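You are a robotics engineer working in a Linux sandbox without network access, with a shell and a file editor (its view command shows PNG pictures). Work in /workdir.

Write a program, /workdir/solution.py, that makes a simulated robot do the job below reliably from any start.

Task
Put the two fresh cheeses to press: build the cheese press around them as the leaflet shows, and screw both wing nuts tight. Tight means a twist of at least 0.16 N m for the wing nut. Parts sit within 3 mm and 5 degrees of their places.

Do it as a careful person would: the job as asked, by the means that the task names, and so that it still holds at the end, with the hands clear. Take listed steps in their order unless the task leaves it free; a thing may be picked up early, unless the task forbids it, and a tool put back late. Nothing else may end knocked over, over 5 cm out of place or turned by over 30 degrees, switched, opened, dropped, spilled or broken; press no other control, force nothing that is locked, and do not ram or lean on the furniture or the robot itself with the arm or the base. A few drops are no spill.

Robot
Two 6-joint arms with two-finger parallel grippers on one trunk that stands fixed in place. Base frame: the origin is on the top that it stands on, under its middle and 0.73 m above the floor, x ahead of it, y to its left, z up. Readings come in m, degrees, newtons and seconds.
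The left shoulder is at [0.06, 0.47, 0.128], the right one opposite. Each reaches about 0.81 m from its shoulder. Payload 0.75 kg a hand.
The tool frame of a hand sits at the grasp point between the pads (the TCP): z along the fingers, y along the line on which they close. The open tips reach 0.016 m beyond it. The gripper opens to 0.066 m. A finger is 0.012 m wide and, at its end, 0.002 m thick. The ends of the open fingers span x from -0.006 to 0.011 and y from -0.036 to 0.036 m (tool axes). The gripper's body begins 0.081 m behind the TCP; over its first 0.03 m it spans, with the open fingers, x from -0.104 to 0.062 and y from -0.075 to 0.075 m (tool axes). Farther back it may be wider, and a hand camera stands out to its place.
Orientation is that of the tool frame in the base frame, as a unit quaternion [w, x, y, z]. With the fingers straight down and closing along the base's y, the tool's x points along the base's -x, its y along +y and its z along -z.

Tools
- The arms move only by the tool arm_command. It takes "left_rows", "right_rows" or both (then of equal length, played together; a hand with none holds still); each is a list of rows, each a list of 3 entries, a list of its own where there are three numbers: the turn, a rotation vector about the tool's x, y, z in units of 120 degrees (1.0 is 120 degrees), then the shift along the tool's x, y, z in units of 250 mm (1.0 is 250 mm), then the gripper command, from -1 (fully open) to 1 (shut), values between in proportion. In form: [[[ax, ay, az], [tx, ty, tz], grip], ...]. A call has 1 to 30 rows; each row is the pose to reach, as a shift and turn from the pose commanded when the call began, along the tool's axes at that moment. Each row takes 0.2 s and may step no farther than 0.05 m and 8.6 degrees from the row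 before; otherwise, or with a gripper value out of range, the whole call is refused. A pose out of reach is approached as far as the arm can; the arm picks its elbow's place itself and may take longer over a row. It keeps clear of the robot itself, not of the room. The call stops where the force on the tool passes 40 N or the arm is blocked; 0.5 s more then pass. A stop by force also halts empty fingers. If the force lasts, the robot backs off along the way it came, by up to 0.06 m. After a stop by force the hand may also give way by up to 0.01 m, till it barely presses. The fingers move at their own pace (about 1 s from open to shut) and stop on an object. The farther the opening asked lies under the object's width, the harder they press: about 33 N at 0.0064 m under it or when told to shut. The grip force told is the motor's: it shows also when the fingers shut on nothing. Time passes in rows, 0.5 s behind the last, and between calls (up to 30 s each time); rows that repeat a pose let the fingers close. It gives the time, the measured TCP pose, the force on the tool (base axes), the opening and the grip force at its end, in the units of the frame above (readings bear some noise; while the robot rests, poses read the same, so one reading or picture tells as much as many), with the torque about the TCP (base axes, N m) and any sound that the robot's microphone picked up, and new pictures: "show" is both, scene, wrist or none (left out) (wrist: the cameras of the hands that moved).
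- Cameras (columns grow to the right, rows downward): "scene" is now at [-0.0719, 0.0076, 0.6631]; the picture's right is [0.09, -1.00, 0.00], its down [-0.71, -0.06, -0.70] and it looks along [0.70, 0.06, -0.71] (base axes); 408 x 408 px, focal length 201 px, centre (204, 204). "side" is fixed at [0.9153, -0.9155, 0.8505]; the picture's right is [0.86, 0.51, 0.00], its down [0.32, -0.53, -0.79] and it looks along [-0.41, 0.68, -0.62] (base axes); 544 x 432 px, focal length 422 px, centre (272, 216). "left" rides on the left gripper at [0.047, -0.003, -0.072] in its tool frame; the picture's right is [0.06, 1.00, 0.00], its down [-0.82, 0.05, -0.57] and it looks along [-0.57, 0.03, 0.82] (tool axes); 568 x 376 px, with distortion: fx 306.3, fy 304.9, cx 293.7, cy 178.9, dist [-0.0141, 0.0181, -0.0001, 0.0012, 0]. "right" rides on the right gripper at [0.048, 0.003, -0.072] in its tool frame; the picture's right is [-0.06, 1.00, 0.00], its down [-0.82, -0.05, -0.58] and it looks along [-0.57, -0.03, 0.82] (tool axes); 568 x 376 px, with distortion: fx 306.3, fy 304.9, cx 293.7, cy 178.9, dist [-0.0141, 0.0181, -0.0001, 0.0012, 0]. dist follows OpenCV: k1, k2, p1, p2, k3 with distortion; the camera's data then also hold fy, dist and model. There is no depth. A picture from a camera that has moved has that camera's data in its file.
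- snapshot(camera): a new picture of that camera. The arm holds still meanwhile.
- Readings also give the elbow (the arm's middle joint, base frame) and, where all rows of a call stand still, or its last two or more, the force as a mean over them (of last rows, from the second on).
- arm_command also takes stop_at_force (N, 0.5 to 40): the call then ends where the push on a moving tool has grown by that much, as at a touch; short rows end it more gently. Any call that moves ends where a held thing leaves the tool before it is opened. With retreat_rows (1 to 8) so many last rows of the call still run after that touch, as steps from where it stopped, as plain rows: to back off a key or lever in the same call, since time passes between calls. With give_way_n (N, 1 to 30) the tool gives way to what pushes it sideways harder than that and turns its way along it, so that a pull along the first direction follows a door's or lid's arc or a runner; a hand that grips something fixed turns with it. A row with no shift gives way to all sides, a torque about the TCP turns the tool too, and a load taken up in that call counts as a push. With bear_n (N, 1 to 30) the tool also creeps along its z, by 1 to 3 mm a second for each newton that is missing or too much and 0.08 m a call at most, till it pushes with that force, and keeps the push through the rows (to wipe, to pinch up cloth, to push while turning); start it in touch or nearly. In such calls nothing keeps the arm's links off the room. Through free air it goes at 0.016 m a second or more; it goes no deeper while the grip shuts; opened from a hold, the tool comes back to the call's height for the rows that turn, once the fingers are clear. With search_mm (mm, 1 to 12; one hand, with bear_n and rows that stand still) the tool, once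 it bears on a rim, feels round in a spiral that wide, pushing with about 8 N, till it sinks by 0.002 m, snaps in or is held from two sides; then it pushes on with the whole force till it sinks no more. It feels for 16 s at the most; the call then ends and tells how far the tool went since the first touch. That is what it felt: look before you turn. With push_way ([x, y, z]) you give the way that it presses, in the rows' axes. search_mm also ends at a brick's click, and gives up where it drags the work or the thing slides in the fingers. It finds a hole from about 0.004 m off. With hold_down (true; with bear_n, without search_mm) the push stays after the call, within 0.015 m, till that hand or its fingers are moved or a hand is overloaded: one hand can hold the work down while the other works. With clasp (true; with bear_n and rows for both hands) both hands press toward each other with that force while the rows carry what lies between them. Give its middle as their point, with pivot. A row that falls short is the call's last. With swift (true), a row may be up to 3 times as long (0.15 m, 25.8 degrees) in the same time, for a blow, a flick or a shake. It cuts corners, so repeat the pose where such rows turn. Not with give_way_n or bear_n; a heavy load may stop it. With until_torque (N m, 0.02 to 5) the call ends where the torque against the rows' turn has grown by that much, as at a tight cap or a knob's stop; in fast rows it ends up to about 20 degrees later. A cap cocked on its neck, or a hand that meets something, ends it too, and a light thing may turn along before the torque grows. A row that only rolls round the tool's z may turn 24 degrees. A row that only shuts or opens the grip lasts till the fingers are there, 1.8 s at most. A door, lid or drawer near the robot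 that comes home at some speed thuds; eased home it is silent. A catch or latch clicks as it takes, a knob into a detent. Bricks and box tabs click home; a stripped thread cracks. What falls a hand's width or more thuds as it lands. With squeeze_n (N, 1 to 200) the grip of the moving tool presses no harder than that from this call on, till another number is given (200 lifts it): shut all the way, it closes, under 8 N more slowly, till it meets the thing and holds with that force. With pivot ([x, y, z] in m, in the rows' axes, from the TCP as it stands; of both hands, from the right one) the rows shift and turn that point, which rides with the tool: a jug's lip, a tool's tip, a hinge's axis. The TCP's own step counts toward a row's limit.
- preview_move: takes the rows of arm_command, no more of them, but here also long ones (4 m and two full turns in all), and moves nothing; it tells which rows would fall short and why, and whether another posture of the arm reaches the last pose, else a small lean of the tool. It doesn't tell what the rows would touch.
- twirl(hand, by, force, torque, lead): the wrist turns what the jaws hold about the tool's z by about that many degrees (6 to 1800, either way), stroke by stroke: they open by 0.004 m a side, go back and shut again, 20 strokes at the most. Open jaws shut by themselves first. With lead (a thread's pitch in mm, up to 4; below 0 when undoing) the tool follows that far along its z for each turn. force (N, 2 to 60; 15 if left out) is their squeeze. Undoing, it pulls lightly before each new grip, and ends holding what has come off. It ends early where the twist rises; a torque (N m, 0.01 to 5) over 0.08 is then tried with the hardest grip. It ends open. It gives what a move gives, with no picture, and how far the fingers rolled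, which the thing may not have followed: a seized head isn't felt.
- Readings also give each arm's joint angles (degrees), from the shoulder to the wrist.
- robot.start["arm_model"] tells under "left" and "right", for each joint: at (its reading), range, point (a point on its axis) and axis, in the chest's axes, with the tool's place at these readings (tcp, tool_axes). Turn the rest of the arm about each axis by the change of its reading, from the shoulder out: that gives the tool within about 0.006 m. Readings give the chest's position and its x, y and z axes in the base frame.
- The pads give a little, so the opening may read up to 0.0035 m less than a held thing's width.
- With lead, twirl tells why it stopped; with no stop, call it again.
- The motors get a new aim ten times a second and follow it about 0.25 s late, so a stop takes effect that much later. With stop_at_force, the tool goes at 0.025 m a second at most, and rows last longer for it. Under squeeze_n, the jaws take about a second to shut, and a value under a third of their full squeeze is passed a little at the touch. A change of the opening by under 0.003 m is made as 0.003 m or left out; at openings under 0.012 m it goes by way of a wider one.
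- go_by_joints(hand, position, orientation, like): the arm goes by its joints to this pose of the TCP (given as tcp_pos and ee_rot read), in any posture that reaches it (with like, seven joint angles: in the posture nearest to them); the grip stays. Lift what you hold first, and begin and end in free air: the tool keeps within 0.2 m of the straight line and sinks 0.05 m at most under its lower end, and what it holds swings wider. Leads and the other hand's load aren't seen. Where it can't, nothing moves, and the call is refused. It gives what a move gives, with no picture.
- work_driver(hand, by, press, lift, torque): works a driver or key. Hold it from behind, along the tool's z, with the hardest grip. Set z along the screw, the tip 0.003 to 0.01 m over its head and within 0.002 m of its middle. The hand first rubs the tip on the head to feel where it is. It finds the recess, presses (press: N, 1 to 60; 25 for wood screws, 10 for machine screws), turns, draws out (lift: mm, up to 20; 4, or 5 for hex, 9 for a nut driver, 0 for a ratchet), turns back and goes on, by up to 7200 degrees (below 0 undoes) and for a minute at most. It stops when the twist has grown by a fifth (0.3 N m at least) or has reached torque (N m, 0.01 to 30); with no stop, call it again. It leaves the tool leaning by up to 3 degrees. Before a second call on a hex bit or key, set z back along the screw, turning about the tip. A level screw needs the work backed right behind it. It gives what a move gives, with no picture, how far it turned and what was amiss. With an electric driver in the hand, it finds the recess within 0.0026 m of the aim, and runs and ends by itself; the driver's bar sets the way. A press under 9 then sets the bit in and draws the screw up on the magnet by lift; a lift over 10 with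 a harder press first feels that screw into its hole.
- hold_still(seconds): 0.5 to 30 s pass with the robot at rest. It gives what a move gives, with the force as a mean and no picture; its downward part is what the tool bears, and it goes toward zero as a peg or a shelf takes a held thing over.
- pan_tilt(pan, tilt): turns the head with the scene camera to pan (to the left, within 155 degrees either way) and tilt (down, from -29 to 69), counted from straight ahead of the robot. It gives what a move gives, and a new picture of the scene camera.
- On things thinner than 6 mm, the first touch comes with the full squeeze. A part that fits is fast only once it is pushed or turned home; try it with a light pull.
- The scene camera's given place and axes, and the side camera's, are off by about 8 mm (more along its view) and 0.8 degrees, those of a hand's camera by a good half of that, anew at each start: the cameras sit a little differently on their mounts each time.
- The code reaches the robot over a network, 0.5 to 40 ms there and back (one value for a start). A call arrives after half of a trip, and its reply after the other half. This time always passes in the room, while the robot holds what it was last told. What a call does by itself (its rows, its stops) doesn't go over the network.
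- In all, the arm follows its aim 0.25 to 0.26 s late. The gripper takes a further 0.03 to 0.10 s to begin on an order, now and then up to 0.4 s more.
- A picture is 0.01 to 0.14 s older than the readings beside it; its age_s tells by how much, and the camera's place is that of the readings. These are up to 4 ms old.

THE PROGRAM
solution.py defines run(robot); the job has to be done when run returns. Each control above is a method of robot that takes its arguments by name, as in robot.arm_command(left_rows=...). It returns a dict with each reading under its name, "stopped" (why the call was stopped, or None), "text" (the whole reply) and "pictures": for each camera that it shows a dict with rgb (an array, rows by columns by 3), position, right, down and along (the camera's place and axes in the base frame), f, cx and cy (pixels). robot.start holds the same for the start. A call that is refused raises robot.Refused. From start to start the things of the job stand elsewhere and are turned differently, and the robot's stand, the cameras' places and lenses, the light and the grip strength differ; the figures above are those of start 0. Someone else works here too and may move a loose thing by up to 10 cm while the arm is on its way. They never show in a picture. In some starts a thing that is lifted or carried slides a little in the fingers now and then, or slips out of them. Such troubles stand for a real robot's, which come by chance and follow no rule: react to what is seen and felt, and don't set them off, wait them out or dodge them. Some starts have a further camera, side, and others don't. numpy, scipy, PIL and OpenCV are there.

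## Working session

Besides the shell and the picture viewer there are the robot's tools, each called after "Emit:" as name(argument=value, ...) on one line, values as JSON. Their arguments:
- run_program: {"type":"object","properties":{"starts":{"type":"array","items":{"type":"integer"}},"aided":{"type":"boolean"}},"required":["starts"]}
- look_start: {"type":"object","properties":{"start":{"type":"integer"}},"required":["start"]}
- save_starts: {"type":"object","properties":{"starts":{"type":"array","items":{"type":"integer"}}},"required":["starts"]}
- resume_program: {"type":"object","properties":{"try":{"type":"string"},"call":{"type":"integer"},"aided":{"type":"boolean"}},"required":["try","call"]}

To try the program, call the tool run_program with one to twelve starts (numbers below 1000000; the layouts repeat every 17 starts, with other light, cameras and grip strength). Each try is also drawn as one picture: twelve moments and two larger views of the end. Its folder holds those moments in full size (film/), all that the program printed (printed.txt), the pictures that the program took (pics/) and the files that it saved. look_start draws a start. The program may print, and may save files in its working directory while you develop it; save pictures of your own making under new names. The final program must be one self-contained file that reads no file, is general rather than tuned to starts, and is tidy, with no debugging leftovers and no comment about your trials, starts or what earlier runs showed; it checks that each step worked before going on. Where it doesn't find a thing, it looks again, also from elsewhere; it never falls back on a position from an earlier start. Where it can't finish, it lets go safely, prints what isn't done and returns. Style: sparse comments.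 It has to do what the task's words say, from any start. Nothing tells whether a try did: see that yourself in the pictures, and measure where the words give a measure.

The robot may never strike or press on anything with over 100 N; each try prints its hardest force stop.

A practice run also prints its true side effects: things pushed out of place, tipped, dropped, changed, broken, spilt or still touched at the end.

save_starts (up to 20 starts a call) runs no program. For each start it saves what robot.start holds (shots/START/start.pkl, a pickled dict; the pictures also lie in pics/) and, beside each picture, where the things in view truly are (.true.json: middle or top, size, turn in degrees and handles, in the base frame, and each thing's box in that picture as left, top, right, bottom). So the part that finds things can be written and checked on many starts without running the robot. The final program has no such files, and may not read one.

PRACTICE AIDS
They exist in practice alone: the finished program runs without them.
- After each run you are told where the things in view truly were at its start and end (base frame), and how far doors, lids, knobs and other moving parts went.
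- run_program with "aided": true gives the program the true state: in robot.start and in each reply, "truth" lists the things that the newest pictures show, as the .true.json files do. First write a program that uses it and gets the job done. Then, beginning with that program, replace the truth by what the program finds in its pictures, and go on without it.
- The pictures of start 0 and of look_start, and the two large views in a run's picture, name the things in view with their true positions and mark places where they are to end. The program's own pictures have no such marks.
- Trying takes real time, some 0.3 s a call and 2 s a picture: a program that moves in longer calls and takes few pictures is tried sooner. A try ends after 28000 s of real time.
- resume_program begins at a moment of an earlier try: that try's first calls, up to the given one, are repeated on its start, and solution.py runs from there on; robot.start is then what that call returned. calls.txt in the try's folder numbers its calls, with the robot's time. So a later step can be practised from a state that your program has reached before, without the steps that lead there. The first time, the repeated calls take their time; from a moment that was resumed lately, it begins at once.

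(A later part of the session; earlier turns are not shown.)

```bash
cd /workdir/dev; cat src/h_seek.py src/i_grip.py
```

```text
# ---------------------------------------------------------------- finding

CELL = 0.003
GRID = np.moveaxis(np.mgrid[0.2:0.82:CELL, -0.75:0.75:CELL, 0:1], 0, -1)[:, :, 0]
TABLE = (GRID[..., 0] > 0.27) & (GRID[..., 0] < 0.78) & (np.abs(GRID[..., 1]) < 0.64)
PARTS = [PAN, BAR, HOOP, HOOP, CHEESE, CHEESE, FOLLOWER, FOLLOWER, SPRING, SPRING, COLLAR, COLLAR, NUT, NUT]


def stencil(kind, yaw):
    """A filter that answers to the part's footprint on another colour."""
    body, reach = kind.solids[0], int(kind.radius / CELL) + 6
    cells = np.moveaxis(np.mgrid[-reach:reach + 1, -reach:reach + 1, 0:1], 0, -1)[:, :, 0] * CELL
    depth = body.depth(cells @ turn(Z * yaw) + body.centre)
    inside, around = depth < 0, (depth > 0.003) & (depth < 0.015)
    return inside / inside.sum() - around / around.sum()


class Finder(Observer):
    """Finds parts by their colour and makes sure of them by their edges."""

    def rating(self, fit):
        """How well a fit agrees with the pictures, less what it floats or sinks into other things."""
        gap = self.gaps(moved_balls(fit.pose, fit.kind.balls), self.all_of(PEGS)).min()
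        twin = any(norm((t.pose() - fit.pose)[:3, 3]) < 1.5 * t.kind.half.min()
                   for t in self.placed() if t.kind is fit.kind)
        return fit.score() - max(abs(gap) / MM - 2, 0) * 0.03 - twin

    def ground(self, places, but=None):
        """The places lifted onto what is known to lie there."""
        heights = np.zeros(len(places))
        for kind, T in self.scenery(but):
            if kind in (TRAY, BASE, PAN, BAR):
                near = np.linalg.norm(places - T[:3, 3], axis=1) < kind.radius + 0.02
                eye = T[:3, 3] * [1, 1, 0] + Z * 20
                rays = (places[near] - eye) @ T[:3, :3]
                top = 20 * (1 - kind.solids[0].entry(apply(inv(T), eye), rays))
                heights[near] = np.maximum(heights[near], top)
        return places + np.outer(heights, Z)

    def sightings(self, kind, views, region):
        """Places on the ground, with headings, where the views show a patch like the part."""
        places, scenery = self.ground(GRID[region]), self.scenery()
        points = places + Z * (kind.solids[0].centre[2] - kind.corners[:, 2].min())
        shades = np.array([view.shades(kind.skin, points) for view in views])
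        if kind in (TRAY, BASE):
            shades = 0.35 * shades + 0.65 * (1 - np.array([view.shades("table", points) for view in views]))
        some = shades.max(0) > 0.3
        alike, weights = [(k, T) for k, T in scenery if k.skin in PALE and kind.skin in PALE], []
        for view in views:
            rays = points[some] - view.camera()[:3, 3]
            seen = view.sees(points[some], scenery) & view.sees(points[some] + unit(rays) * 0.03, alike)
            weights.append(seen / (rays ** 2).sum(1))
        votes, cells = np.zeros(region.shape, np.float32), tuple(np.argwhere(region)[some].T)
        votes[cells] = (weights * shades[:, some]).sum(0) / (np.sum(weights, 0) + 4)
        yaws = range(0, 180, 4) if kind.radius > 0.05 else [0]
        answers = np.array([cv2.filter2D(votes, -1, stencil(kind, yaw), borderType=cv2.BORDER_CONSTANT)[region]
                            for yaw in yaws])
        best, found = answers.max(0), []
        while len(found) < 5 and best.max() > 0.04:
            i = best.argmax()
            found.append((places[i], yaws[answers[:, i].argmax()]))
            best[np.linalg.norm((places - places[i])[:, :2], axis=1) < 1.5 * kind.half[:2].min() + 0.01] = 0
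        return found

    def identify(self, kind, views, place, yaw):
        """The best fit of a part that lies level or leans at a place."""
        scenery, points = self.scenery(), apply(kind.resting(place, 0, yaw), kind.balls[:, :3])
        views = sorted(views, key=lambda v: -v.sees(points, scenery).mean() / norm(v.camera()[:3, 3] - place))[:4]
        large, fits = kind.radius > 0.05, []
        for tilt in kind.tilts:
            for turned_by in [0] if large or not (tilt % 180 or kind.spin) else range(0, 360, 30):
                T = kind.resting(place, tilt, yaw + turned_by)
                if not any(likeness(kind, T, S) for S, _ in fits):
                    fits.append((T, Fit(views, kind, T, doubt(5, 0.5, 0.5, 3 if large else 12), scenery)))
        level = sorted([(self.rating(fit), fit) for _, fit in fits], key=first, reverse=True)
        starts = [fit.pose for rating, fit in level[:3] if rating > max(0.3, level[0][0] - 0.2)]
        if 0.2 < level[0][0] < 0.75 and not large:
            starts += [kind.resting(place * [1, 1, 0.5], 25, way) for way in range(0, 360, 60)]
        leaning = [Fit(views, kind, T, doubt(4, 4, 4 if large else 12, 2 if large else 10), scenery) for T in starts]
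        rating, best = max(level[:1] + [(self.rating(fit) - 0.03, fit) for fit in leaning], key=first)
        again = Fit(views, kind, best.pose, doubt(1.5, 1, 2, 2), scenery)
        return max((rating, best), (self.rating(again) - 0.03, again), key=first)

    def pegs_within(self, region):
        feet = [apply(pegs.pose(), peg.centre * [1, 1, 0] + Z * TRAY.half[2])
                for pegs, peg in product(self.all_of(PEGS), PEGS.solids)]
        return [(foot, 0) for foot in feet if region[tuple(((foot - GRID[0, 0])[:2] / CELL).astype(int))]]

    def find(self, kind, views, region):
        """The pose of a part whose place is not known, or None. A shiny one may mirror its tray."""
        found = [(0.5, None)]
        for place, yaw in self.sightings(kind, views, region) + self.pegs_within(region) * (kind in (COLLAR, NUT)):
            rating, fit = self.identify(kind, views, place, yaw)
            note("   candidate", kind.name, fit.pose[:3, 3] / MM, angle(fit.pose[:3, 2], Z), fit.merit, fit.contrast, rating)
            found.append((rating, fit.pose))
            if rating > 0.7:
                break
        return max(found, key=first)[1]

    def lay(self, thing, T):
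        """Believes a thing to lie at T, on whatever is under it."""
        def gap():
            return self.gaps(moved_balls(thing.pose(), thing.kind.balls), others).min() / MM
        others = [t for t in self.things if t.kind is not TRAY or t is thing]
        self.put(thing, None, T, doubt(2, 1.5, 2, 2))
        tilt = angle(T[:3, 2], Z)
        if min(tilt, 180 - tilt) < 3 and abs(gap()) < 3:
            thing.local = turned(T, turn_onto(T[:3, 2], Z * np.sign(T[2, 2])), T[:3, 3])
            self.put(thing, None, shifted(thing.local, -Z * gap() * MM), doubt(2, 0.4, 0.5, 2))
        elif abs(gap()) < 3:
            self.put(thing, None, shifted(T, -Z * gap() * MM / 2), doubt(2, 0.8, 2, 2))

    def calibrate(self, views):
        """Finds the trays and the base in rough views, and with them the errors of the arms."""
        def support(kind, T):
            fits = [Fit([view], kind, T, doubt(20, 10, 3, 5), []) for view in views]
            return sum(fit.merit + fit.contrast for fit in fits)
        for slacks in ((8, 5), (5, 3, 1.5)):
            self.things = []
            for kind, count in ((TRAY, 2), (BASE, 1)):
                for place, yaw in self.sightings(kind, views, TABLE)[:count]:
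                    poses = [kind.resting(place * [1, 1, 0], 0, yaw + quarter) for quarter in (0, 90)]
                    self.add(kind, max(poses, key=lambda T: support(kind, T)), doubt(15, 0.3, 0.1, 5))
            for slack, view in product(slacks, views):
                self.study(view, slack)

    def explore(self):
        """Looks the table over from above, clear of all that may stand on it, and maps it."""
        self.things = [Thing(UNSEEN, np.eye(4))]
        for arm in self.arms:
            self.park(arm)
        self.recognise(self.survey(self.left) + self.survey(self.right))
        for thing in self.things:
            if thing.lost:
                self.search(thing)

    def recognise(self, views):
        def add_best(kind, fits):
            self.add(kind, max(fits, key=Fit.score).pose, doubt(1, 1, 1, 1))
        self.calibrate(views)
        add_best(LEAFLET, [Fit(views, LEAFLET_FACE, flat(0.2, y), doubt(25, 0.5, 0.3, 6), [])
                           for y in np.arange(-0.15, 0.16, 0.06)])
        for kinds, slack in ((PARTS[:8], 0.6), (PARTS[8:], 0.12)):
            for kind in kinds:
                T = self.find(kind, views, TABLE)
                thing = self.add(kind, flat(0.5, 0.3 if kind in (HOOP, CHEESE, FOLLOWER) else -0.3), doubt(9, 9, 9, 9))
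                thing.lost = T is None
                if not thing.lost:
                    self.lay(thing, T)
            for view in views:
                self.study(view, slack)
        add_best(PEGS, [Fit(views, PEGS, T, doubt(0.5, 0.3, 0.1, 0.2), self.scenery())
                        for tray in self.all_of(TRAY) for T in spun(tray.pose(), 180)])

    def look_round(self, centre, radius, earlier):
        views = []
        for arm in sorted(self.arms, key=lambda arm: norm(arm.shoulder - centre))[:1 + (radius > 0.15)]:
            self.park(self.other(arm))
            if radius > 1:
                views += self.survey(arm)
            for _ in range(2 * (radius < 1)):
                circle = centre * [1, 1, 0] + ring(min(radius * 0.6, 0.2) / MM, 20, n=12)
                views += self.behold(arm, circle, unlike=earlier + views)
        for view in views:
            self.study(view)
        return views

    def close_look(self, thing, earlier=()):
        arm = self.nearest_arm(thing.pose()[:3, 3])
        self.park(self.other(arm))
        return self.behold(arm, thing.points(), but=thing, unlike=earlier)

    def verify(self, thing, views):
        """Looks closely and from a new side at what may be a lost part; adds that view to the others."""
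        close = self.close_look(thing, views)
        for view in close:
            self.study(view)
        views += close
        T = thing.pose()
        place = T[:3, 3] * [1, 1, 0] + Z * max(thing.points()[:, 2].min(), 0)
        poses = [T, self.identify(thing.kind, views, place, heading(T[:3, 0]))[1].pose]
        fit = max([Fit(views, thing.kind, S, doubt(1.5, 1, 2, 2), self.scenery()) for S in poses], key=self.rating)
        self.lay(thing, fit.pose)
        score = Fit(close or views, thing.kind, fit.pose, doubt(1, 1, 1, 1), self.scenery()).score()
        note("   verify", score, self.rating(fit), fit.pose[:3, 3] / MM)
        return score > 0.6 and self.rating(fit) > 0.5

    def search(self, thing):
        """Looks for a lost part in ever wider circles, from ever new sides."""
        before, views = thing.pose(), []
        for radius in (0.14, 0.2, 0.35, 2):
            views += self.look_round(before[:3, 3], radius, views)
            region = np.linalg.norm(GRID[..., :2] - before[:2, 3], axis=2) < radius
            for _ in range(3 * bool(views)):
                T = self.find(thing.kind, views, region)
                if T is None:
                    break
                self.lay(thing, T)
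                unmoved = norm((T - before)[:3, 3]) < 4 * MM
                if self.verify(thing, views) or unmoved and not thing.faint:
                    thing.lost, thing.faint = False, unmoved
                    self.track(views[-2:], thing, doubt(2, 1, 2, 2))
                    return
                region &= np.linalg.norm(GRID[..., :2] - T[:2, 3], axis=2) > thing.kind.half[:2].min()
        self.put(thing, None, before, doubt(9, 9, 9, 9))


# ---------------------------------------------------------------- choosing grips

class Grip:
    """How a part is held: the middle of the contact, its width, how far the tips reach past it and how
    much wider the jaws open (all mm), and the squeeze (N). The jaws close along the part's y as turned
    by `facing`. The tool may lean about that line, and twist off it."""

    def __init__(self, point, width, depth, play, squeeze, facing=(0, 0, 0), leans=range(-130, 131, 10),
                 twists=(0,), cost=0):
        self.point, self.width, self.axes = np.array(point) * MM, width * MM, turn(facing)
        self.contact = PAD - Z * depth * MM
        self.opening, self.squeeze = min((width + play) * MM, FULL_OPENING), squeeze
        self.holds = [(self, self.tool(lean, twist), cost + abs(twist) / 15) for lean in leans for twist in twists]

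    def tool(self, lean, twist):
        deeper = Z * self.width / 2 * abs(np.sin(np.radians(twist)))
        return pose(self.point, self.axes @ turn(Y * (180 - lean)) @ turn(X * twist)) @ pose(deeper - self.contact)

    def fits(self, width):
        return 0.5 * self.width < width < self.width + 6 * MM


UPPER_HALF, ALL_ROUND, TWISTS = range(-60, 61, 10), range(-180, 180, 15), (0, -12, 12, -24, 24)
GUESS = 0.6
WING_ACROSS = rotvec(turn(Y * 31) @ turn(Z * 90))
GRIPS = {
    PAN: [Grip((x, y, 3), 3, 4, 18, 200, leans=UPPER_HALF, cost=abs(x) / 25)
          for x in (0, -25, 25) for y in (-43.5, 43.5)],
    HOOP: [Grip((0, 0, 12), 60, 5, 6, 12), Grip((0, 28.6, 18), 2.8, 4, 18, 12, leans=UPPER_HALF, cost=3)],
    CHEESE: [Grip((0, 0, 6), 50.8, 3, 15, 4), Grip((0, 0, 6), 50.8, 3, 7, 4, cost=1)],
    FOLLOWER: [Grip((0, 0, 9), 18, 5, 14, 20), Grip((0, 0, -13.5), 52, 3, 14, 20, leans=ALL_ROUND, cost=3)],
    BAR: [Grip((x, 0, 1), 30, 4, play, 40, leans=UPPER_HALF, twists=TWISTS, cost=abs(x) / 25 + (play < 20) / 2)
          for x in (0, -20, 20, -45, 45) for play in (20, 10)],
    SPRING: [Grip((0, 0, 3), 19.4, 4, 16, 12), Grip((0, 0, 6), 19.4, 2.5, 7, 12, twists=TWISTS, cost=1)],
    COLLAR: [Grip((0, 0, 1.5), 24, 2, 16, 25), Grip((0, 0, 1.5), 24, 2, 7, 25, twists=TWISTS, cost=1)],
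    NUT: [Grip((0, 0, 5), 40, 4, 14, 25, Z * 90, twists=TWISTS),
          Grip((0, 0, 5), 40, 3, 7, 25, Z * 90, twists=TWISTS, cost=0.7),
          Grip((13, 0, 1.5), 11.5, 3, 10, 25, WING_ACROSS, twists=TWISTS + (-36, 36), cost=1.5),
          *[Grip((0, 0, -5.2), 10.5, -2.5, 9, 25, X * facing, range(-20, 21, 10), TWISTS, 1) for facing in (-90, 90)]],
}


def holds_on(kind):
    return [hold for grip in GRIPS[kind] for hold in grip.holds]


def backed(tool, distance):
    return tool @ pose(-Z * distance)


def awkwardness(arm, tools, rise, fine):
    """What it costs to hold the tool in these poses and to raise it from there; for fine work its
    camera should look down."""
    lean, pitch = [np.degrees(np.arccos(np.clip(-tools[..., 2, :3] @ axis, -1, 1)))
                   for axis in (Z, arm.mount[:3, 2])]
    cost = (np.maximum(strain(arm.postures(tools)), strain(arm.postures(pose(Z * rise) @ tools)))
            + (lean / 50) ** 2 + fine * (np.maximum(pitch - 45, 0) / 15) ** 2)
    return np.where((lean < 95) & np.isfinite(cost), cost, np.inf)


class Choices:
    """What it costs some arms to have some holds on a part in some places, each of them a list of poses.

    Checking the clearance takes long, so that share of a cost is guessed until it is needed.
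    """

    def __init__(self, robot, thing, arms, holds, places, rise=0.015, fine=False, leeway=0):
        self.robot, self.thing, self.places, self.rise, self.leeway = robot, thing, places, rise, leeway
        self.keys = [(arm, grip, G) for arm in arms for grip, G, _ in holds]
        relative = np.array([G for _, G, _ in holds])[:, None]
        hands = np.array([np.vstack([apply(T, JAW.corners) for T in jaw_poses(np.eye(4), grip.opening)]).T
                          for grip, _, _ in holds])
        self.costs = np.empty((len(places), len(self.keys), len(places[0])), np.float32)
        for costs, poses in zip(self.costs, places):
            tools = np.array(poses) @ relative
            above = (tools[..., 2, :3] @ hands).min(-1) + tools[..., 2, 3] - apply(poses[0], thing.kind.corners)[:, 2].min()
            extra = (np.where((above > 0) | (leeway > 0), [[cost + GUESS] for _, _, cost in holds], np.inf)
                     + np.abs((tools[..., :3, :3] * robot.whim).sum((2, 3))))
            costs[:] = np.vstack([awkwardness(arm, tools, rise, fine) + extra for arm in arms])
        self.least, self.checked = self.costs.min(2), np.zeros(self.costs.shape, bool)

    def surcharge(self, costs):
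        """Adds a cost to each place."""
        self.costs += np.reshape(costs, (-1, 1, 1))
        self.least = self.costs.min(2)

    def pose(self, place, key):
        return self.places[place][self.costs[place, key].argmin()]

    def check(self, place, key):
        """Completes the least cost for a place and a key; tells whether that was still to do."""
        place %= len(self.places)
        entry = place, key, self.costs[place, key].argmin()
        if self.checked[entry]:
            return False
        arm, grip, G = self.keys[key]
        tool, room, lies = self.pose(place, key) @ G, np.zeros(1), self.thing.local
        if self.thing.parent is None:
            self.thing.local = self.pose(place, key)
        with suppress(Trouble):
            way = [arm.reach(T) for T in (tool, shifted(tool, Z * self.rise), backed(tool, 0.02),
                                          backed(tool, 0.045), backed(tool, 0.07))]
            room = (self.robot.room(arm, way, grip.opening, self.thing) + self.leeway).clip(max=0.02) / MM
        self.thing.local = lies
        self.costs[entry] += (2 / (room + 1) - 2 / 21).sum() - GUESS if room.min() > 0.3 else np.inf
        if len(self.places) > 1 and room.min() < 5:
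            self.costs[place] += 0.1
        self.checked[entry], self.least[place] = True, self.costs[place].min(1)
        return True


def cheapest(*legs, limit=np.inf):
    """The cost, place and first key of the best plan. The choices of a leg must share their key."""
    for _ in range(4000):
        sums = [sum(choices.least for choices in leg) for leg in legs]
        total = sum(costs.min(1) for costs in sums)
        place = total.argmin()
        keys = [costs[place % len(costs)].argmin() for costs in sums]
        if total[place] >= limit:
            break
        if not any(choices.check(place, key) for leg, key in zip(legs, keys) for choices in leg):
            return float(total[place]), place, keys[0]
    return np.inf, None, None
```

```bash
cd /workdir/dev; cat src/i_handle.py src/j_press.py
```

```text
# ---------------------------------------------------------------- handling

BUMPED = doubt(0.7, 0.05, 0.05, 0.4)


def sliding(thing, twist=0):
    """How a held part may shift between the pads."""
    tool = thing.parent.pose()
    J = block_diag(tool[:3, :3], tool[:3, :3])
    lever = thing.pose()[:3, 3] - apply(tool, thing.parent.grip.contact)
    J[:3, 3:] = np.radians(np.cross(tool[:3, :3].T, lever)).T / MM
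    return J @ np.diag(np.square([3, 0.4, 4, 1.5 + twist, 8 + twist / 2, 2 + twist / 2])) @ J.T


class Handler(Finder):
    """Picks parts up and puts them down."""

    whim = np.zeros((3, 3))  # a random bias against some directions of the tool, so that new tries differ

    @property
    def base(self):
        return self.all_of(BASE)[0]

    def choices(self, thing, places, *options):
        """The choices for taking hold of a part anew."""
        return Choices(self, thing, self.arms, holds_on(thing.kind), places, *options)

    def as_held(self, thing, places, *options):
        """The choices for a part that stays in the hand as it is."""
        arm = thing.parent
        return Choices(self, thing, [arm], [(arm.grip, inv(thing.local), 0)], places, *options, leeway=2 * MM)

    def rests(self, thing):
        """The places where a part could lie in the open, on the table or on a tray."""
        kind, found = thing.kind, []
        spots = list(product(np.arange(0.24, 0.63, 0.048), np.arange(-0.48, 0.49, 0.048), [0]))
        spots = self.ground(np.array(spots), thing)
        stances = [np.eye(4), pose(R=turn(turn_onto(thing.lay[2, :3], Z)))]
        for stance in stances[:1 + (10 < angle(thing.lay[:3, 2], Z) < 180 - 10 * kind.flips)]:
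            corners = apply(stance, kind.corners)
            half = np.abs(corners).max(0)[:2] + 0.012
            patch = np.array(list(product(*[np.linspace(-h, h, int(h / 0.005) + 2) for h in half], [0.006])))
            for yaw in range(0, kind.spin or 1, 30) if stance is stances[0] else range(0, 360, 45):
                points = spots[:, None] + patch @ turn(Z * yaw).T
                level = np.abs(self.gaps(np.pad(points, ((0, 0), (0, 0), (0, 1))), [thing]) - 0.006) < 1.5 * MM
                free = (level & (np.abs(points) < [0.66, 0.53, 0.02]).all(2)).all(1)
                found += [likenesses(kind, flat(*spot - Z * corners[:, 2].min(), yaw) @ stance) for spot in spots[free]]
        found = found[::len(found) // 700 + 1]
        for bar in self.all_of(BAR):
            if bar.parent and kind.radius < 0.025:
                T = flat(*bar.pose()[:2, 3], bar.pose()[2, 3] + BAR.half[2] + kind.half[2], heading(bar.pose()[:3, 0]))
                found += [likenesses(kind, T @ flat(x, 0, 0, yaw))
                          for x in (-0.04, 0, 0.04) for yaw in range(0, kind.spin or 1, 30)]
        if not found:
            raise Trouble(f"there is no room to put the {kind.name} down")
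        return found

    def inspect(self, thing):
        """Takes a close look at a part before a grip is chosen."""
        views, before = self.close_look(thing), thing.pose()
        merit = self.track(views, thing, doubt(5, 1, 12 if thing.kind is NUT else 2, 8))
        note("   inspect %.2f" % merit, len(views), step_to(before, thing.pose()))
        for view in views:
            for missed in [thing] * int(merit < LEAST) + view.missing:
                if not missed.faint and not missed.parent:
                    raise Lost(missed)

    def plan(self, thing, seat):
        """The arm, grip and tool pose to pick a part up with, and whether it can go straight to its seat."""
        thing.lay = thing.pose()
        here = self.choices(thing, [likenesses(thing.kind, thing.lay)])
        there = self.choices(thing, [seat.goals()], seat.rise, True)
        cost, _, key = cheapest((here, there))
        straight = True
        note("   direct", cost, key is not None and here.keys[key][0].side)
        if cost > 7:
            rests = self.choices(thing, self.rests(thing))
            for legs in ([(here, rests), (rests, there)], [(here, rests)])[:1 + (key is None)]:
                staged = cheapest(*legs, limit=cost - 2)
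                if staged[2] is not None:
                    key, straight = staged[2], False
                    note("   staged", staged[0], here.keys[key][0].side, len(legs), rests.pose(*staged[1:])[:3, 3] / MM)
                    break
        if key is None:
            raise Trouble(f"no hand can get at the {thing.kind.name}")
        thing.local = here.pose(0, key)
        return *here.keys[key], straight

    def approach(self, arm, thing, grip, G):
        """Brings the open jaws around a part; G is the tool's pose in the part's frame."""
        arm.grip, planned = grip, thing.pose()
        self.set_jaws([arm], grip.opening)
        reply = self.travel(arm, arm.reach(backed(planned @ G, 0.07)), show="wrist")
        for back in (0.03, 0):
            merit = self.track([self.view(arm, reply)], thing, doubt(5, 1, 2, 6))
            note("   approach %.2f" % merit, step_to(planned, thing.pose()))
            if merit < LEAST and not thing.faint:
                raise Lost(thing)
            if norm((thing.pose() - planned)[:3, 3]) > 6 * MM:
                raise Trouble(f"the {thing.kind.name} has moved")
            reply = self.slide(arm, backed(thing.pose() @ G, back), show="wrist" if back else "none")
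        if (inv(arm.pose()) @ thing.pose() @ G)[2, 3] > 8 * MM:
            raise Lost(thing)
        self.settle(arm, thing.pose() @ G, 1.2, 1)

    def pick(self, arm, thing, grip, G):
        self.approach(arm, thing, grip, G)
        thing.faint = False
        self.set_jaws([arm], 0, grip.squeeze)
        note("   width %.1f" % (arm.width / MM))
        if not grip.fits(arm.width):
            raise Lost(thing)
        local = inv(arm.pose()) @ thing.pose()
        contact, squared = apply(local, grip.point), turn_onto(local[:3, :3] @ grip.axes[:, 1], Y)
        local = shifted(turned(local, squared * (1 if norm(squared) < 6 else 0.6), contact), -Y * contact[1])
        self.put(thing, arm, arm.pose() @ local, np.diag(np.square([1.5, 0.5, 1.5, 3, 3, 3])))
        self.slide(arm, shifted(arm.pose(), Z * 0.015), CREEP, free=False)
        view = self.view(arm, self.slide(arm, shifted(arm.pose(), Z * 0.03), show="wrist"))
        self.check_hold(thing, [view], norm(squared) / 2)
        note("   picked", step_to(local, thing.local))

    def check_hold(self, thing, views, twist=0):
        """Makes sure that a part is still in the hand, and sees how it lies there."""
        if not thing.parent.grip.fits(thing.parent.width):
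            raise Lost(thing)
        self.belief.loosen(thing, doubt(0.5, 0.5, 1, 1))
        merit = self.track(views, thing, sliding(thing, twist))
        if merit < 0.25:
            merit = self.track(views, thing, 5 * sliding(thing, twist))
        note("   hold %.2f" % merit, len(views))

    def bring(self, thing, tool):
        """Takes a held part through free air; gives the view from there."""
        arm = thing.parent
        views = [self.view(arm, self.travel(arm, arm.reach(tool), show="wrist"))]
        self.check_hold(thing, views)
        return views

    def check_base(self, views):
        """Makes sure that the base still stands where it is believed to."""
        fits = [self.belief.observe(view, self.base, self.scenery(self.base), LEAST) for view in views]
        merits = [fit.merit * fit.taken for fit in fits if fit.share > 0.15]
        note("      base", np.array([[fit.merit, fit.share] for fit in fits]).ravel() * 100)
        if max(merits, default=1) < 0.55 and self.track(views, self.base, doubt(6, 0.2, 0.1, 3)) < LEAST:
            raise Lost(self.base)

    def release(self, arm, thing):
        """Lets go and backs off; gives the views on the way."""
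        self.set_jaws([arm], arm.grip.opening)
        self.put(thing, None, thing.pose(), doubt(2, 2, 2, 2))
        return [self.view(arm, self.slide(arm, backed(arm.pose(), back), show="wrist")) for back in (0.03, 0.04)]

    def watch(self, thing, seat, earlier):
        """Has the other arm look at a held part and its seat from a new side."""
        arm, home = thing.parent, seat.tool(thing, seat.drop)
        points = np.vstack([thing.points(), apply(home @ thing.local, thing.kind.balls[:, :3])])
        coming = [arm.reach(home), arm.reach(backed(home, 0.07))]
        return self.behold(self.other(arm), points, unlike=earlier, coming=coming)

    def check_fit(self, thing, seat, views):
        """How far a held part is seen to be beside and above its seat."""
        self.check_base(views)
        self.check_hold(thing, views)
        note("      look", step_to(seat.target(0), thing.pose()))
        return seat.misfit(thing.pose())

    def enter(self, thing, seat, ledge, sides):
        """Gets a held part past a ledge, hopping on it until it sinks in."""
        arm, inside = thing.parent, max(ledge - seat.sure, min(ledge / 2, 1.6 * MM))
        for attempt in range(12):
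            self.slide(arm, seat.tool(thing, ledge + 6.5 * MM), free=ledge == seat.entry)
            if attempt % 3 == 0 and (attempt or ledge == seat.entry):
                sides += self.watch(thing, seat, sides)
            self.check_fit(thing, seat, self.views())
            if attempt > 3:
                seat.offset = turn(Z * 137.5 * attempt) @ X * 1.2 * MM
            self.settle(arm, seat.tool(thing, ledge + 3.5 * MM), seat.play / 2, 2)
            note("   hover", step_to(seat.target(ledge), thing.pose()), arm.q.round())
            for push in (2 * MM, 4 * MM):
                self.slide(arm, seat.tool(thing, inside - push), 2, free=False)
                if seat.misfit(thing.pose())[1] < inside - 0.5 * MM:
                    break
            else:
                self.belief.loosen(arm, np.diag(9 * ARM_DRIFT ** 2))
            note("   probe", push, step_to(seat.target(ledge), thing.pose()))
            self.belief.loosen(thing, doubt(1, 1, 2, 1))
            self.belief.loosen(self.base, BUMPED)
            aside, height = self.check_fit(thing, seat, self.views())
            note("   aside %.1f above %.1f" % (aside / MM, (height - inside) / MM))
            if height < inside and aside < (seat.play + 1.2) * MM + norm(seat.offset):
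                seat.offset = (thing.pose() - seat.pose())[:3, 3] * [0.5, 0.5, 0]
                return inside
        raise Trouble(f"the {thing.kind.name} does not go in")

    def insert(self, thing, seat):
        """Lowers a held part into its seat while the other arm watches."""
        arm, goals = thing.parent, self.as_held(thing, [seat.goals()], seat.rise, True)
        if cheapest([goals])[2] is None:
            raise Trouble(f"the {thing.kind.name} cannot be put in as it is held")
        seat.stance, seat.offset = (inv(seat.pose()) @ goals.pose(0, 0))[:3, :3], np.zeros(3)
        sides = self.bring(thing, seat.tool(thing, seat.entry + 0.02))
        self.check_base(sides)
        for ledge in seat.ledges:
            height = self.enter(thing, seat, ledge, sides)
        if height - seat.drop > 3 * MM:
            self.slide(arm, seat.tool(thing, seat.drop), CREEP, free=False)
            note("   down ", step_to(seat.target(0), thing.pose()))
        self.confirm(thing, seat, self.release(arm, thing) + [self.view(self.other(arm))])

    def confirm(self, thing, seat, views):
        """Takes a part as seated unless the views show it better somewhere else."""
        self.put(thing, None, seat.target(0), doubt(2, 2, 2, 2))
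        self.belief.loosen(self.base, BUMPED)
        self.check_base(views)
        for view in views:
            self.study(view, skip=thing)
        T, scenery = seat.target(0), self.scenery(thing)
        snug = doubt(seat.play * 0.7, 0.15, 0.15, 5 if thing.kind is NUT else 0.4)
        home = Fit(views, thing.kind, T, snug, scenery)
        astray = Fit(views, thing.kind, shifted(T, Z * seat.entry / 2), doubt(2, seat.entry / MM / 2 + 1, 4, 2), scenery)
        best = astray if astray.merit > home.merit + 0.05 else home
        aside, height = seat.misfit(best.pose)
        note("   confirm %.2f %.2f aside %.1f height %.1f" % (home.merit, astray.merit, aside / MM, height / MM), step_to(T, home.pose), step_to(T, astray.pose))
        if best.merit < LEAST * 0.8:
            raise Lost(thing)
        shade = 7 * (thing.kind is CHEESE)  # its rim is hard to see in the hoop
        if aside > (seat.play + 1.2 + shade) * MM or height > (1.8 + shade) * MM:
            self.put(thing, None, best.pose, doubt(1, 1, 1, 1))
            raise Trouble(f"the {thing.kind.name} is not in its seat")
        self.put(thing, seat.parent.thing, T, snug)
        for view in views:
            self.belief.observe(view, thing, scenery, LEAST)
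        seat.thing = thing

    def staging(self, thing, seat):
        """Where to put a held part down so that it can best be taken on to its seat; failing that, anyhow."""
        places = self.rests(thing)
        now, later = self.as_held(thing, places), self.choices(thing, places)
        now.surcharge([angle(poses[0][:3, 2], Z) % 180 / 90 for poses in places])
        lowest = max(apply(thing.local, thing.kind.corners)[:, 2].max(), PAD[2]) + 3 * MM
        grounds = [poses[0][:3, 3] * [1, 1, 0] + Z * apply(poses[0], thing.kind.corners)[:, 2].min() for poses in places]
        anyhow = self.as_held(thing, [[pointing(ground + Z * lowest, azimuth, 0) @ thing.local
                                       for azimuth in range(0, 360, 30)] for ground in grounds])
        onward = later, self.choices(thing, [seat.goals()], seat.rise, True)
        for choices, legs in ((now, [onward]), (now, []), (anyhow, [])):
            place = cheapest([choices], *legs)[1]
            if place is not None:
                return choices.pose(place, 0)
        raise Trouble(f"the {thing.kind.name} cannot be put down as it is held")

    def set_down(self, arm, thing, seat):
        T = self.staging(thing, seat)
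        self.bring(thing, shifted(T, Z * 0.03) @ inv(thing.local))
        self.slide(arm, shifted(T, Z * 4 * MM) @ inv(thing.local))
        self.slide(arm, T @ inv(thing.local), 2, free=False)
        views = self.release(arm, thing)
        self.lay(thing, pose(thing.pose()[:3, 3] * [1, 1, 0] + T[:3, 3] * Z, T[:3, :3]))
        merit = self.track(views, thing, doubt(4, 1, 5, 8))
        note("   set down %.2f" % merit, T[:3, 3] / MM, step_to(T, thing.pose()))
        if merit < LEAST:
            raise Lost(thing)

    def install(self, thing, seat):
        """Takes a part to its seat or, if one grip cannot do that, a stage nearer to it."""
        self.inspect(thing)
        arm, grip, G, straight = self.plan(thing, seat)
        self.park(self.other(arm))
        self.pick(arm, thing, grip, G)
        if straight:
            self.insert(thing, seat)
        else:
            self.set_down(arm, thing, seat)

    def engaged(self, arm):
        return bool(self.held(arm) or arm.pose()[2, 3] < self.floor() or self.room(arm, [arm.q], arm.width)[0] < 0.012)

    def withdraw(self, arm):
        """Takes a hand up from among the things."""
        if not self.held(arm):
            self.set_jaws([arm], max(arm.width, arm.grip.opening if arm.grip else 0))
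            self.slide(arm, backed(arm.pose(), 0.03), free=False)
        rise = np.clip(0.22 - arm.pose()[2, 3], 0.01, 0.1)
        self.slide(arm, shifted(arm.pose(), Z * rise), free=False)




# ---------------------------------------------------------------- the press

class Seat:
    """Where a part belongs in the part of its parent seat (x to the left, z up), the heights above that
    of the ledges on which it may catch, how high above it is let go, and its play (all mm)."""

    def __init__(self, kind, parent=None, x=0, z=0, ledges=(0,), drop=0, play=0):
        self.kind, self.parent, self.local = kind, parent, flat(x * MM, 0, z * MM)
        self.thing, self.loose = None, kind is NUT
        self.ledges, self.drop, self.play = np.array(ledges) * MM, drop * MM, play
        self.entry, self.rise = self.ledges[0], self.ledges[0] - self.drop + 5 * MM
        self.sure = (5.5 if kind is SPRING else 3) * MM  # how far past a ledge it has to be seen
        self.stance, self.offset = np.eye(3), np.zeros(3)

    def frame(self):
        T = self.thing.pose()
        return flat(*T[:3, 3], 90 + wrap(heading(T[:3, 0]) - 90, 180) * bool(self.kind.spin))

    def pose(self):
        return self.parent.frame() @ self.local

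    def target(self, height):
        return self.pose() @ pose(Z * height, self.stance)

    def tool(self, thing, height):
        """The tool pose that holds a part at a height above this seat."""
        return shifted(self.target(height), self.offset) @ inv(thing.local)

    def misfit(self, T):
        """How far a part at T is beside this seat, and how far the highest bit of its foot is above it."""
        goal = self.pose()
        aside = norm((T - goal)[:2, 3])
        if self.kind.radius > 0.05:
            aside += abs(np.radians(wrap(heading(T[:3, 0]) - heading(goal[:3, 0]), 180))) * self.kind.half[0] / 2
        foot = self.kind.half[:2] if self.kind is not NUT else np.full(2, 4 * MM)
        return aside, (T - goal)[2, 3] + norm(T[2, :2] * foot)

    def goals(self):
        T = shifted(self.pose(), Z * self.drop)
        return spun(T, 15) if self.kind is NUT else likenesses(self.kind, T)


def leaflet():
    """The seats in the order in which they are to be filled."""
    base = Seat(BASE)
    pan = Seat(PAN, base, 0, 27, [4], 0, 1)
    hoops = [Seat(HOOP, pan, x, 19, [4], 0, 1.6) for x in (-DISC_X, DISC_X)]
    return [base, pan, *hoops,
            *[Seat(CHEESE, hoop, 0, -5, [44], 31, 1.4) for hoop in hoops],
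            *[Seat(FOLLOWER, hoop, 0, 28, [14], 0, 1.2) for hoop in hoops],
            Seat(BAR, base, 0, 101, [68.5, 33.5], 0, 0.7),
            *[Seat(kind, base, x, z, [entry], 0, play) for kind, z, entry, play in (
                (SPRING, 125, 50.5, 1.6), (COLLAR, 145, 20.5, 0.8), (NUT, 169, 2.5, 0.8)) for x in (ROD_X, -ROD_X)]]


ROD_GRIPS = [Grip((x, 0, 132), 7.8, 14, 32, 25) for x in (-ROD_X, ROD_X)]


def stretch(T):
    """How far the arms must reach for the rods of a base at T."""
    rods = apply(T, np.outer([-ROD_X, ROD_X], X) * MM)
    return max(min(norm((rod - shoulder)[:2]) for rod in rods) for shoulder in SHOULDERS.values())


class Builder(Handler):
    def __init__(self, controls):
        super().__init__(controls)
        self.seats = leaflet()

    def base_places(self, base):
        """Places for the base from which each arm can work on one rod from above, the best first."""
        around = np.vstack([t.points() for t in self.placed() if base not in t.chain()])
        around, options = around[around[:, 2] < 0.04], []
        for x, y, yaw in product(np.arange(0.33, 0.48, 0.01), np.arange(-0.1, 0.11, 0.01), range(60, 121, 5)):
            T = flat(x, y, 0, yaw)
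            far = stretch(T)
            gap = (np.abs(apply(inv(T), around)[:, :2]) - BASE.half[:2]).max(1).min()
            if far < 0.546 and gap > 0.008:
                cost = (0.02 / gap) ** 2 + (y / 0.06) ** 2 + ((yaw - 90) / 25) ** 2 + 0.02 / (0.555 - far)
                options.append((cost, min(likenesses(BASE, T), key=lambda S: angle(S[:3, 0], base.pose()[:3, 0]))))
        options = [(cost + self.hindrance(base, T) / 4, T) for cost, T in sorted(options, key=first)[:16]]
        return [T for _, T in sorted(options, key=first)]

    def hindrance(self, base, T):
        """What it would cost to get at the rods, and to put the pan and the bar in, with the base at T."""
        lies, base.local, cost = base.local, T, 0
        for top in apply(T, MM * np.array([(x, 0, ROD_TOP) for x in (-ROD_X, ROD_X)])):
            arm = self.nearest_arm(top)
            q = arm.reach(pointing(top, heading(top - arm.shoulder), 0))
            cost += max(0.015 - self.gaps(arm.limb(q)).min(), 0) / MM
        for seat, thing in product(self.seats, self.all_of(PAN) + self.all_of(BAR)):
            if seat.kind is thing.kind:
                there = Choices(self, thing, [self.nearest_arm(thing.pose()[:3, 3])], holds_on(thing.kind),
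                                [likenesses(thing.kind, T @ seat.local)], seat.rise, True)
                cost += min(cheapest([there], limit=10)[0], 10)
        base.local = lies
        return cost

    def carriage(self, base, goal):
        """Poses that take the base up and over to a place, clear of all else."""
        T, load = base.pose(), [t for t in self.things if base in t.chain()]
        for lift, aside in product((0.03, 0.05, 0.075), (None, 0, 0.03)):
            stops = [T] + ([] if aside is None else [pose(T[:3, 3] + X * aside, goal[:3, :3])]) + [goal]
            stops = [shifted(S, Z * lift) for S in stops]
            way = [S for A, B in zip(stops, stops[1:]) for S in between(A, B)]
            if self.gaps(np.array([moved_balls(S, BASE.balls) for S in way]), load).min() > 0.008:
                return between(T, stops[0]) + way
        raise Trouble("the base cannot be carried to its place")

    def rod_hold(self, arm, base, way, coming=()):
        """The cost, grip and tool pose for the rod that ends nearer to this arm. It turns between the pads."""
        grip = min(ROD_GRIPS, key=lambda g: norm(apply(way[-1], g.point) - arm.shoulder))
        tools = np.array([[pointing(apply(T, grip.point), azimuth, lean) @ pose(-grip.contact)
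                           for azimuth, lean in product(range(0, 360, 15), range(0, 80, 10))] for T in way])
        costs = awkwardness(arm, tools, 0, False).max(0)
        for i in np.flatnonzero(np.isfinite(costs)):
            room = self.elbow_room(arm, [arm.reach(backed(tools[0, i], back)) for back in (0, 0.07)], coming).min()
            costs[i] += (max(0.02 - room, 0) / 0.01) ** 2 if room > -0.01 else np.inf
        ends = [Choices(self, base, [arm], [(grip, inv(way[i]) @ tool, cost) for tool, cost in zip(tools[i], costs)],
                        [[way[i]]], 0) for i in (0, -1)]
        cost, _, key = cheapest(ends)
        if key is None:
            raise Trouble("a rod of the base is out of reach")
        note("   rod", arm.side, cost)
        return cost, *ends[0].keys[key][1:]

    def rod_holds(self, base, way):
        """The best pair of holds; either arm may have the first choice."""
        pairs = []
        for arm in self.arms:
            with suppress(Trouble):
                cost, grip, G = self.rod_hold(arm, base, way)
                coming = [arm.reach(backed(base.pose() @ G, back)) for back in (0, 0.07)]
                second = self.rod_hold(self.other(arm), base, way, coming)
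                pairs.append((cost + second[0], {arm: (grip, G), self.other(arm): second[1:]}))
        return [holds for _, holds in sorted(pairs, key=first)]

    def plan_carry(self, base):
        for goal in self.base_places(base):
            with suppress(Trouble):
                way = [base.pose()] + self.carriage(base, goal) + [goal]
                for holds in self.rod_holds(base, way):
                    return goal, way, holds
        raise Trouble("there is no place for the base within reach")

    def carry(self, base):
        """Lifts the base by its rods, with both hands, to where they can work on it."""
        def move(poses, pace):
            self.follow({arm: [arm.reach(pose(apply(T, grip.point), turns[arm]) @ pose(-grip.contact)) for T in poses]
                         for arm, (grip, _) in plans.items()}, pace, free=False)

        self.inspect(base)
        for arm in self.arms:
            self.park(arm)
        goal, way, plans = self.plan_carry(base)
        note("   goal", goal[:3, 3] / MM, heading(goal[:3, 0]))
        for arm, (grip, G) in plans.items():
            self.approach(arm, base, grip, G)
        turns = {arm: (base.pose() @ G)[:3, :3] for arm, (_, G) in plans.items()}
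        self.set_jaws(self.arms, 0, ROD_GRIPS[0].squeeze)
        note("   widths", [arm.width for arm in self.arms])
        if not all(arm.grip.fits(arm.width) for arm in self.arms):
            raise Lost(base)
        try:
            move(way[1:-1] + [shifted(goal, Z * 0.012)], SLOW)
            reached = goal
        except Trouble:
            a, b = [apply(arm.pose(), arm.grip.contact) for arm in sorted(self.arms, key=lambda a: a.grip.point[0])]
            reached = flat(*(a + b)[:2] / 2, 0, heading(b - a))
        self.put(base, None, reached, doubt(4, 0.2, 0.1, 2))
        move([shifted(reached, -Z * 0.002)], CREEP)
        self.set_jaws(self.arms, ROD_GRIPS[0].opening)
        if reached is not goal:
            raise Lost(base)
        self.check_base([self.view(arm, self.slide(arm, backed(arm.pose(), 0.07), show="wrist")) for arm in self.arms])
        note("   base", step_to(goal, base.pose()))
        if stretch(base.pose()) > 0.551 or norm((base.pose() - goal)[:3, 3]) > 0.012:
            raise Trouble("the base has not reached its place")
```

```bash
cd /workdir/dev; cat src/k_screw.py src/l_job.py; cat aid.py; cat ed.py
```

```text
# ---------------------------------------------------------------- the wing nuts

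PITCH = 1.25 * MM
NEAR_COLLAR = 0.1633  # the height of a nut that may seat within the next half turn
TWIST, FIRM, RISE = 0.25, 0.18, 0.0105  # N m: aimed at, surely tight, and gained per degree once seated
STROKE_END = 90
WRENCH = Grip((0, 0, 4), 40, 8, 14, 200, Z * 90)
# The wrist rolls about the tool's z, so that is set near the nut's axis instead of the pads' middle.
WRENCH_TOOL = WRENCH.tool(0, 0) @ pose(X * 2 * MM)


class Screwer(Builder):
    """Turns the nuts by their wing tips, half a turn at a time."""

    def roll(self, arm, by, show="none"):
        count = int(abs(by) / 23) + 1
        shares = np.minimum(np.arange(1, count + 3) / count, 1)
        return self.send({arm: [arm.aim + np.eye(6)[5] * by * share for share in shares]}, show)

    def twist(self, arm, by):
        """Rolls the wrist on; gives the torque that it then bears."""
        return self.roll(arm, by)[arm.side + "_moment"][2]

    def square_up(self, arm, nut):
        """Takes the nut's half turn that leaves the wrist room for a stroke; gives the tool's pose."""
        level = flat(*nut.pose()[:3, 3], heading(nut.pose()[:3, 0]))
        rolls = [(arm.postures(T @ WRENCH_TOOL)[5], T) for T in spun(level, 180)]
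        T = min(rolls, key=lambda r: abs(np.nan_to_num(r[0], nan=999) + 60))[1]
        nut.local = inv(nut.parent.pose()) @ T
        if arm.solve(T @ WRENCH_TOOL) is None:
            raise Trouble("a wing nut is out of reach")
        return T @ WRENCH_TOOL

    def stroke(self, arm, seat, friction):
        """Turns a nut on, fast while it runs free and else in measured steps; gives its twist."""
        nut = seat.thing
        self.set_jaws([arm], 0)
        if abs(arm.width - WRENCH.width) > 2.5 * MM:
            raise Lost(nut)
        start, twists, step = arm.q[5], [0], 180 if nut.pose()[2, 3] > NEAR_COLLAR else 3
        while twists[-1] < TWIST and sum(t > FIRM for t in twists) < 4:
            left = STROKE_END + 30 * (twists[-1] > 0.08) - arm.aim[5]
            if left < 1:
                break
            twist = self.twist(arm, min(step, left)) - friction
            if twist > 0.13:
                twist = np.mean([twist] + [self.twist(arm, 0.2) - friction for _ in range(3)])
            twists.append(twist)
            step = np.clip(0.6 * (TWIST - twist) / RISE, 3, 13)
        by = arm.q[5] - start
        note("   stroke %.0f" % by, (np.array(twists[1:]) * 100).round()[-7:])
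        nut.local = shifted(nut.local @ flat(0, 0, yaw=-by), -Z * PITCH * by / 360)
        seat.local[2, 3] = nut.local[2, 3]
        self.belief.loosen(nut, doubt(0.3, 0.4, 0.3, 3))
        self.belief.loosen(self.base, BUMPED)
        self.set_jaws([arm], WRENCH.opening)
        return twists[-1]

    def tighten(self, seat):
        nut = seat.thing
        arm = self.nearest_arm(nut.pose()[:3, 3])
        self.park(self.other(arm))
        self.square_up(arm, nut)
        self.approach(arm, nut, WRENCH, WRENCH_TOOL)
        self.roll(arm, -9)
        friction = np.mean([self.twist(arm, 1.5) for _ in range(6)])
        for _ in range(18):
            twist = self.stroke(arm, seat, friction)
            back = 0 if twist > FIRM else arm.solve(self.square_up(arm, nut))[5] - arm.aim[5]
            view = self.view(arm, self.roll(arm, back, "wrist"))
            merit = self.track([view], nut, doubt(0.5, 1, 0.5, 8))
            note("   z %.1f merit %.2f" % (nut.pose()[2, 3] / MM, merit), friction, step_to(arm.pose(), nut.pose() @ WRENCH_TOOL))
            if merit < LEAST:
                raise Lost(nut)
            if twist > FIRM:
                break
            self.settle(arm, self.square_up(arm, nut), 1.4, 2)
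        self.slide(arm, backed(arm.pose(), 0.07))
        if twist <= FIRM or nut.pose()[2, 3] > NEAR_COLLAR:
            raise Trouble("a wing nut does not run down its rod")
        seat.loose = False


# ---------------------------------------------------------------- the job

class Job(Screwer):
    """Works through the leaflet, and clears up after each step that fails."""

    def pending(self):
        return [seat for seat in self.seats if seat.thing is None or seat.loose]

    def advance(self, seat):
        if not self.all_of(PEGS):
            return self.explore()
        if seat.thing:
            return self.tighten(seat)
        thing = min([t for t in self.all_of(seat.kind) if t.parent is None],
                    key=lambda t: (t.lost, seat.parent and norm((t.pose() - seat.pose())[:3, 3])))
        if thing.lost:
            self.search(thing)
        if thing.lost:
            raise Stuck(f"a {thing.kind.name} is nowhere to be seen")
        if thing is self.base:
            self.carry(thing)
            seat.thing = thing
        else:
            self.install(thing, seat)

    def free_hands(self):
        for arm in self.arms:
            for thing in self.held(arm):
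                self.set_jaws([arm], 0, arm.grip.squeeze)
                thing.lost = not arm.grip.fits(arm.width)
                if thing.lost:
                    self.put(thing, None, thing.pose(), doubt(9, 9, 9, 9))
        for arm in sorted(self.arms, key=self.engaged):
            with suppress(Trouble):
                if self.engaged(arm):
                    self.withdraw(arm)
            self.jump(arm, np.maximum(arm.q - [0, 2, 0, 0, 0, 0], JOINT_LOW))
            with suppress(NoWay):
                if not self.held(arm):
                    self.travel(arm, PARKED)
        for arm in self.arms:
            for thing in self.held(arm):
                self.park(self.other(arm))
                self.set_down(arm, thing, self.pending()[0])

    def in_seat(self, thing, seat):
        """Looks whether a part that was lost sight of sits in its seat after all."""
        if thing.kind is not seat.kind or thing is self.base or norm((thing.pose() - seat.pose())[:2, 3]) > 0.03:
            return False
        points, views = apply(seat.pose(), thing.kind.balls[:, :3]), []
        for arm in self.arms:
            views += self.behold(arm, points, but=thing, unlike=views)
        self.check_base(views)
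        fit = max([Fit(views, thing.kind, T, doubt(1.5, 1.5, 1, 8 if seat.loose else 1), self.scenery(thing))
                   for T in spun(seat.pose(), 15)[:12 if seat.loose else 1]], key=lambda fit: fit.merit)
        note("   in seat?", fit.merit, fit.contrast)
        seat.thing = None
        if fit.merit < 0.5 or fit.contrast < 0.2:
            return False
        thing.lost = False
        seat.stance = turn(Z * heading((inv(seat.pose()) @ fit.pose)[:3, 0]) * seat.loose)
        self.confirm(thing, seat, views)
        return True

    def recover(self, trouble):
        """Frees both hands, and finds again what was lost."""
        note("   RECOVER", trouble)
        if isinstance(trouble, Lost):
            trouble.thing.lost = True
        self.free_hands()
        for thing in self.things:
            if thing.lost and not self.in_seat(thing, self.pending()[0]):
                self.search(thing)
                if thing is self.base and not any(seat.thing for seat in self.seats if seat.kind is BAR):
                    self.seats[0].thing = None

    def build(self):
        trouble, tries, draws = None, dict.fromkeys(self.seats, 0), np.random.default_rng(0)
        while self.pending():
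            seat = self.pending()[0]
            tries[seat] += 2 if trouble else 1
            if tries[seat] > 24:
                raise Stuck(trouble or f"a {seat.kind.name} cannot be brought to its seat")
            self.whim = draws.normal(size=(3, 3)) * 0.3 * np.clip(tries[seat] - 3, 0, 5)
            try:
                if trouble:
                    self.recover(trouble)
                self.advance(self.pending()[0])
                trouble = None
            except Trouble as mishap:
                trouble = mishap

    def clear_away(self):
        with suppress(Trouble, Stuck):
            self.free_hands()
        for arm in self.arms:
            with suppress(Trouble):
                self.park(arm)

    def work(self):
        for arm in self.arms:
            self.jump(arm, arm.q - [0, 8, 0, 0, 0, 0])
        try:
            self.build()
        except Stuck as reason:
            print(f"Stopped: {reason}. Not done:", ", ".join(
                f"{'tighten' if seat.thing else 'place'} a {seat.kind.name}" for seat in self.pending()))
        self.clear_away()
        if not self.pending():
            print("The press is built and both wing nuts are tight.")


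def run(robot):
    Job(robot).work()
from dv import *
from rec import Rec
import os,lib,io,traceback
KK={k.name:k for k in KN.values()}
SHARED={'K'+k.name:k for k in vars(lib).values() if isinstance(k,Kind)}
LIMIT=[3]
class Pk(pickle.Pickler):
    def persistent_id(s,x):
        if isinstance(x,Kind): return 'K'+x.name
        if isinstance(x,Rec): return 'rec'
def dump(o,name):
    with open(name,'wb') as f: Pk(f).dump(o)
def undump(name,R=None):
    class U(pickle.Unpickler):
        def find_class(s,m,n): return Trouble if n=='Lost' else super().find_class(m,n)
        def persistent_load(s,k): return R if k=='rec' else SHARED[k]
    return U(open(name,'rb')).load()
class Dev(Job):
    troubles=0
    def recover(s,t):
        s.troubles+=1
        if s.troubles>LIMIT[0]: raise Stuck(f'dev limit: {t}')
        print(traceback.format_exception(t)[-2].strip().split('\n')[0][-30:],'call',s.controls.count())
        dump((s,t),f'trouble_{s.controls.count()}.pkl')
        super().recover(t)
    def advance(s,seat):
        n=s.controls.count(); i=s.seats.index(seat); dump(s,f'state_{i}_{n}.pkl'); t=time.time(); c=time.process_time()
        print(f'== {i} {seat.kind.name} call {n}',flush=True)
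        if i>=UNTIL[0]: raise Stuck('dev stop')
        super().advance(seat)
        print(f'   took {time.time()-t:.0f}s cpu {time.process_time()-c:.0f}s')
UNTIL=[99]
def quiet():
    import sys
    sys.stdout=open('notes.txt','w',buffering=1)
def full(robot):
    quiet()
    R=Rec(robot); o=Dev(R); guarded(R,o,o.work)
def begin(robot,cls=Dev):
    """start from the cached calibration of this start (102..118)"""
    n=int(os.getcwd().split('start')[-1]); R=Rec(robot); o=cls(R)
    D=pickle.load(open(f'/workdir/dev/cal/{n}.pkl','rb'))
    for a,e in zip(o.arms,D['errors']): a.errors=e; o.belief.reset(a,np.diag((ARM_DOUBT/8)**2))
    for k,T in D['things']:
        t=o.add(KK[k],T,doubt(.7,.3,.1,.3))
        if KK[k] not in (TRAY,BASE): o.lay(t,T)
    tr=min(of(o,TRAY),key=lambda t:t.pose()[1,3]); o.add(PEGS,tr.pose(),doubt(1,.1,.1,.5))
    o.add(LEAFLET,pose(*D['leaflet']),doubt(2,.1,.1,1))
    for a in o.arms: o.jump(a,a.q-[0,8,0,0,0,0])
    for a in o.arms: o.park(a)
    return R,o
def resume(robot,pattern):
    quiet()
    f=sorted(glob.glob('/workdir/runs/'+pattern))[0]; R=Rec(robot,int(f[:-4].split('_')[-1])); o=undump(f,R)
    for a,b in zip(o.seats,leaflet()): a.__dict__.update({k:v for k,v in b.__dict__.items() if k not in('parent','thing') and not (k in('loose','local') and hasattr(a,'loose'))})
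    return R,o
def of(o,k): return [t for t in o.things if t.kind is k]
def guarded(R,o,job):
    try: job()
    except Exception as t: print('TROUBLE',t); print(traceback.format_exc()[-700:])
    finally: dump(o,f'state_end_{R.count()}.pkl'); R.save()
def sub(f,a,b):
    f='/workdir/dev/src/'+[n for n in __import__('os').listdir('/workdir/dev/src') if n.startswith(f)][0]
    s=open(f).read(); assert s.count(a)==1,(f,a,s.count(a)); open(f,'w').write(s.replace(a,b))
def cut(f,a,b,new):
    """replace from a up to (not including) b"""
    f='/workdir/dev/src/'+[n for n in __import__('os').listdir('/workdir/dev/src') if n.startswith(f)][0]
    s=open(f).read(); assert s.count(a)==1,(f,a,s.count(a)); i=s.index(a); j=s.index(b,i+len(a)) if b else len(s); open(f,'w').write(s[:i]+new+s[j:])
```

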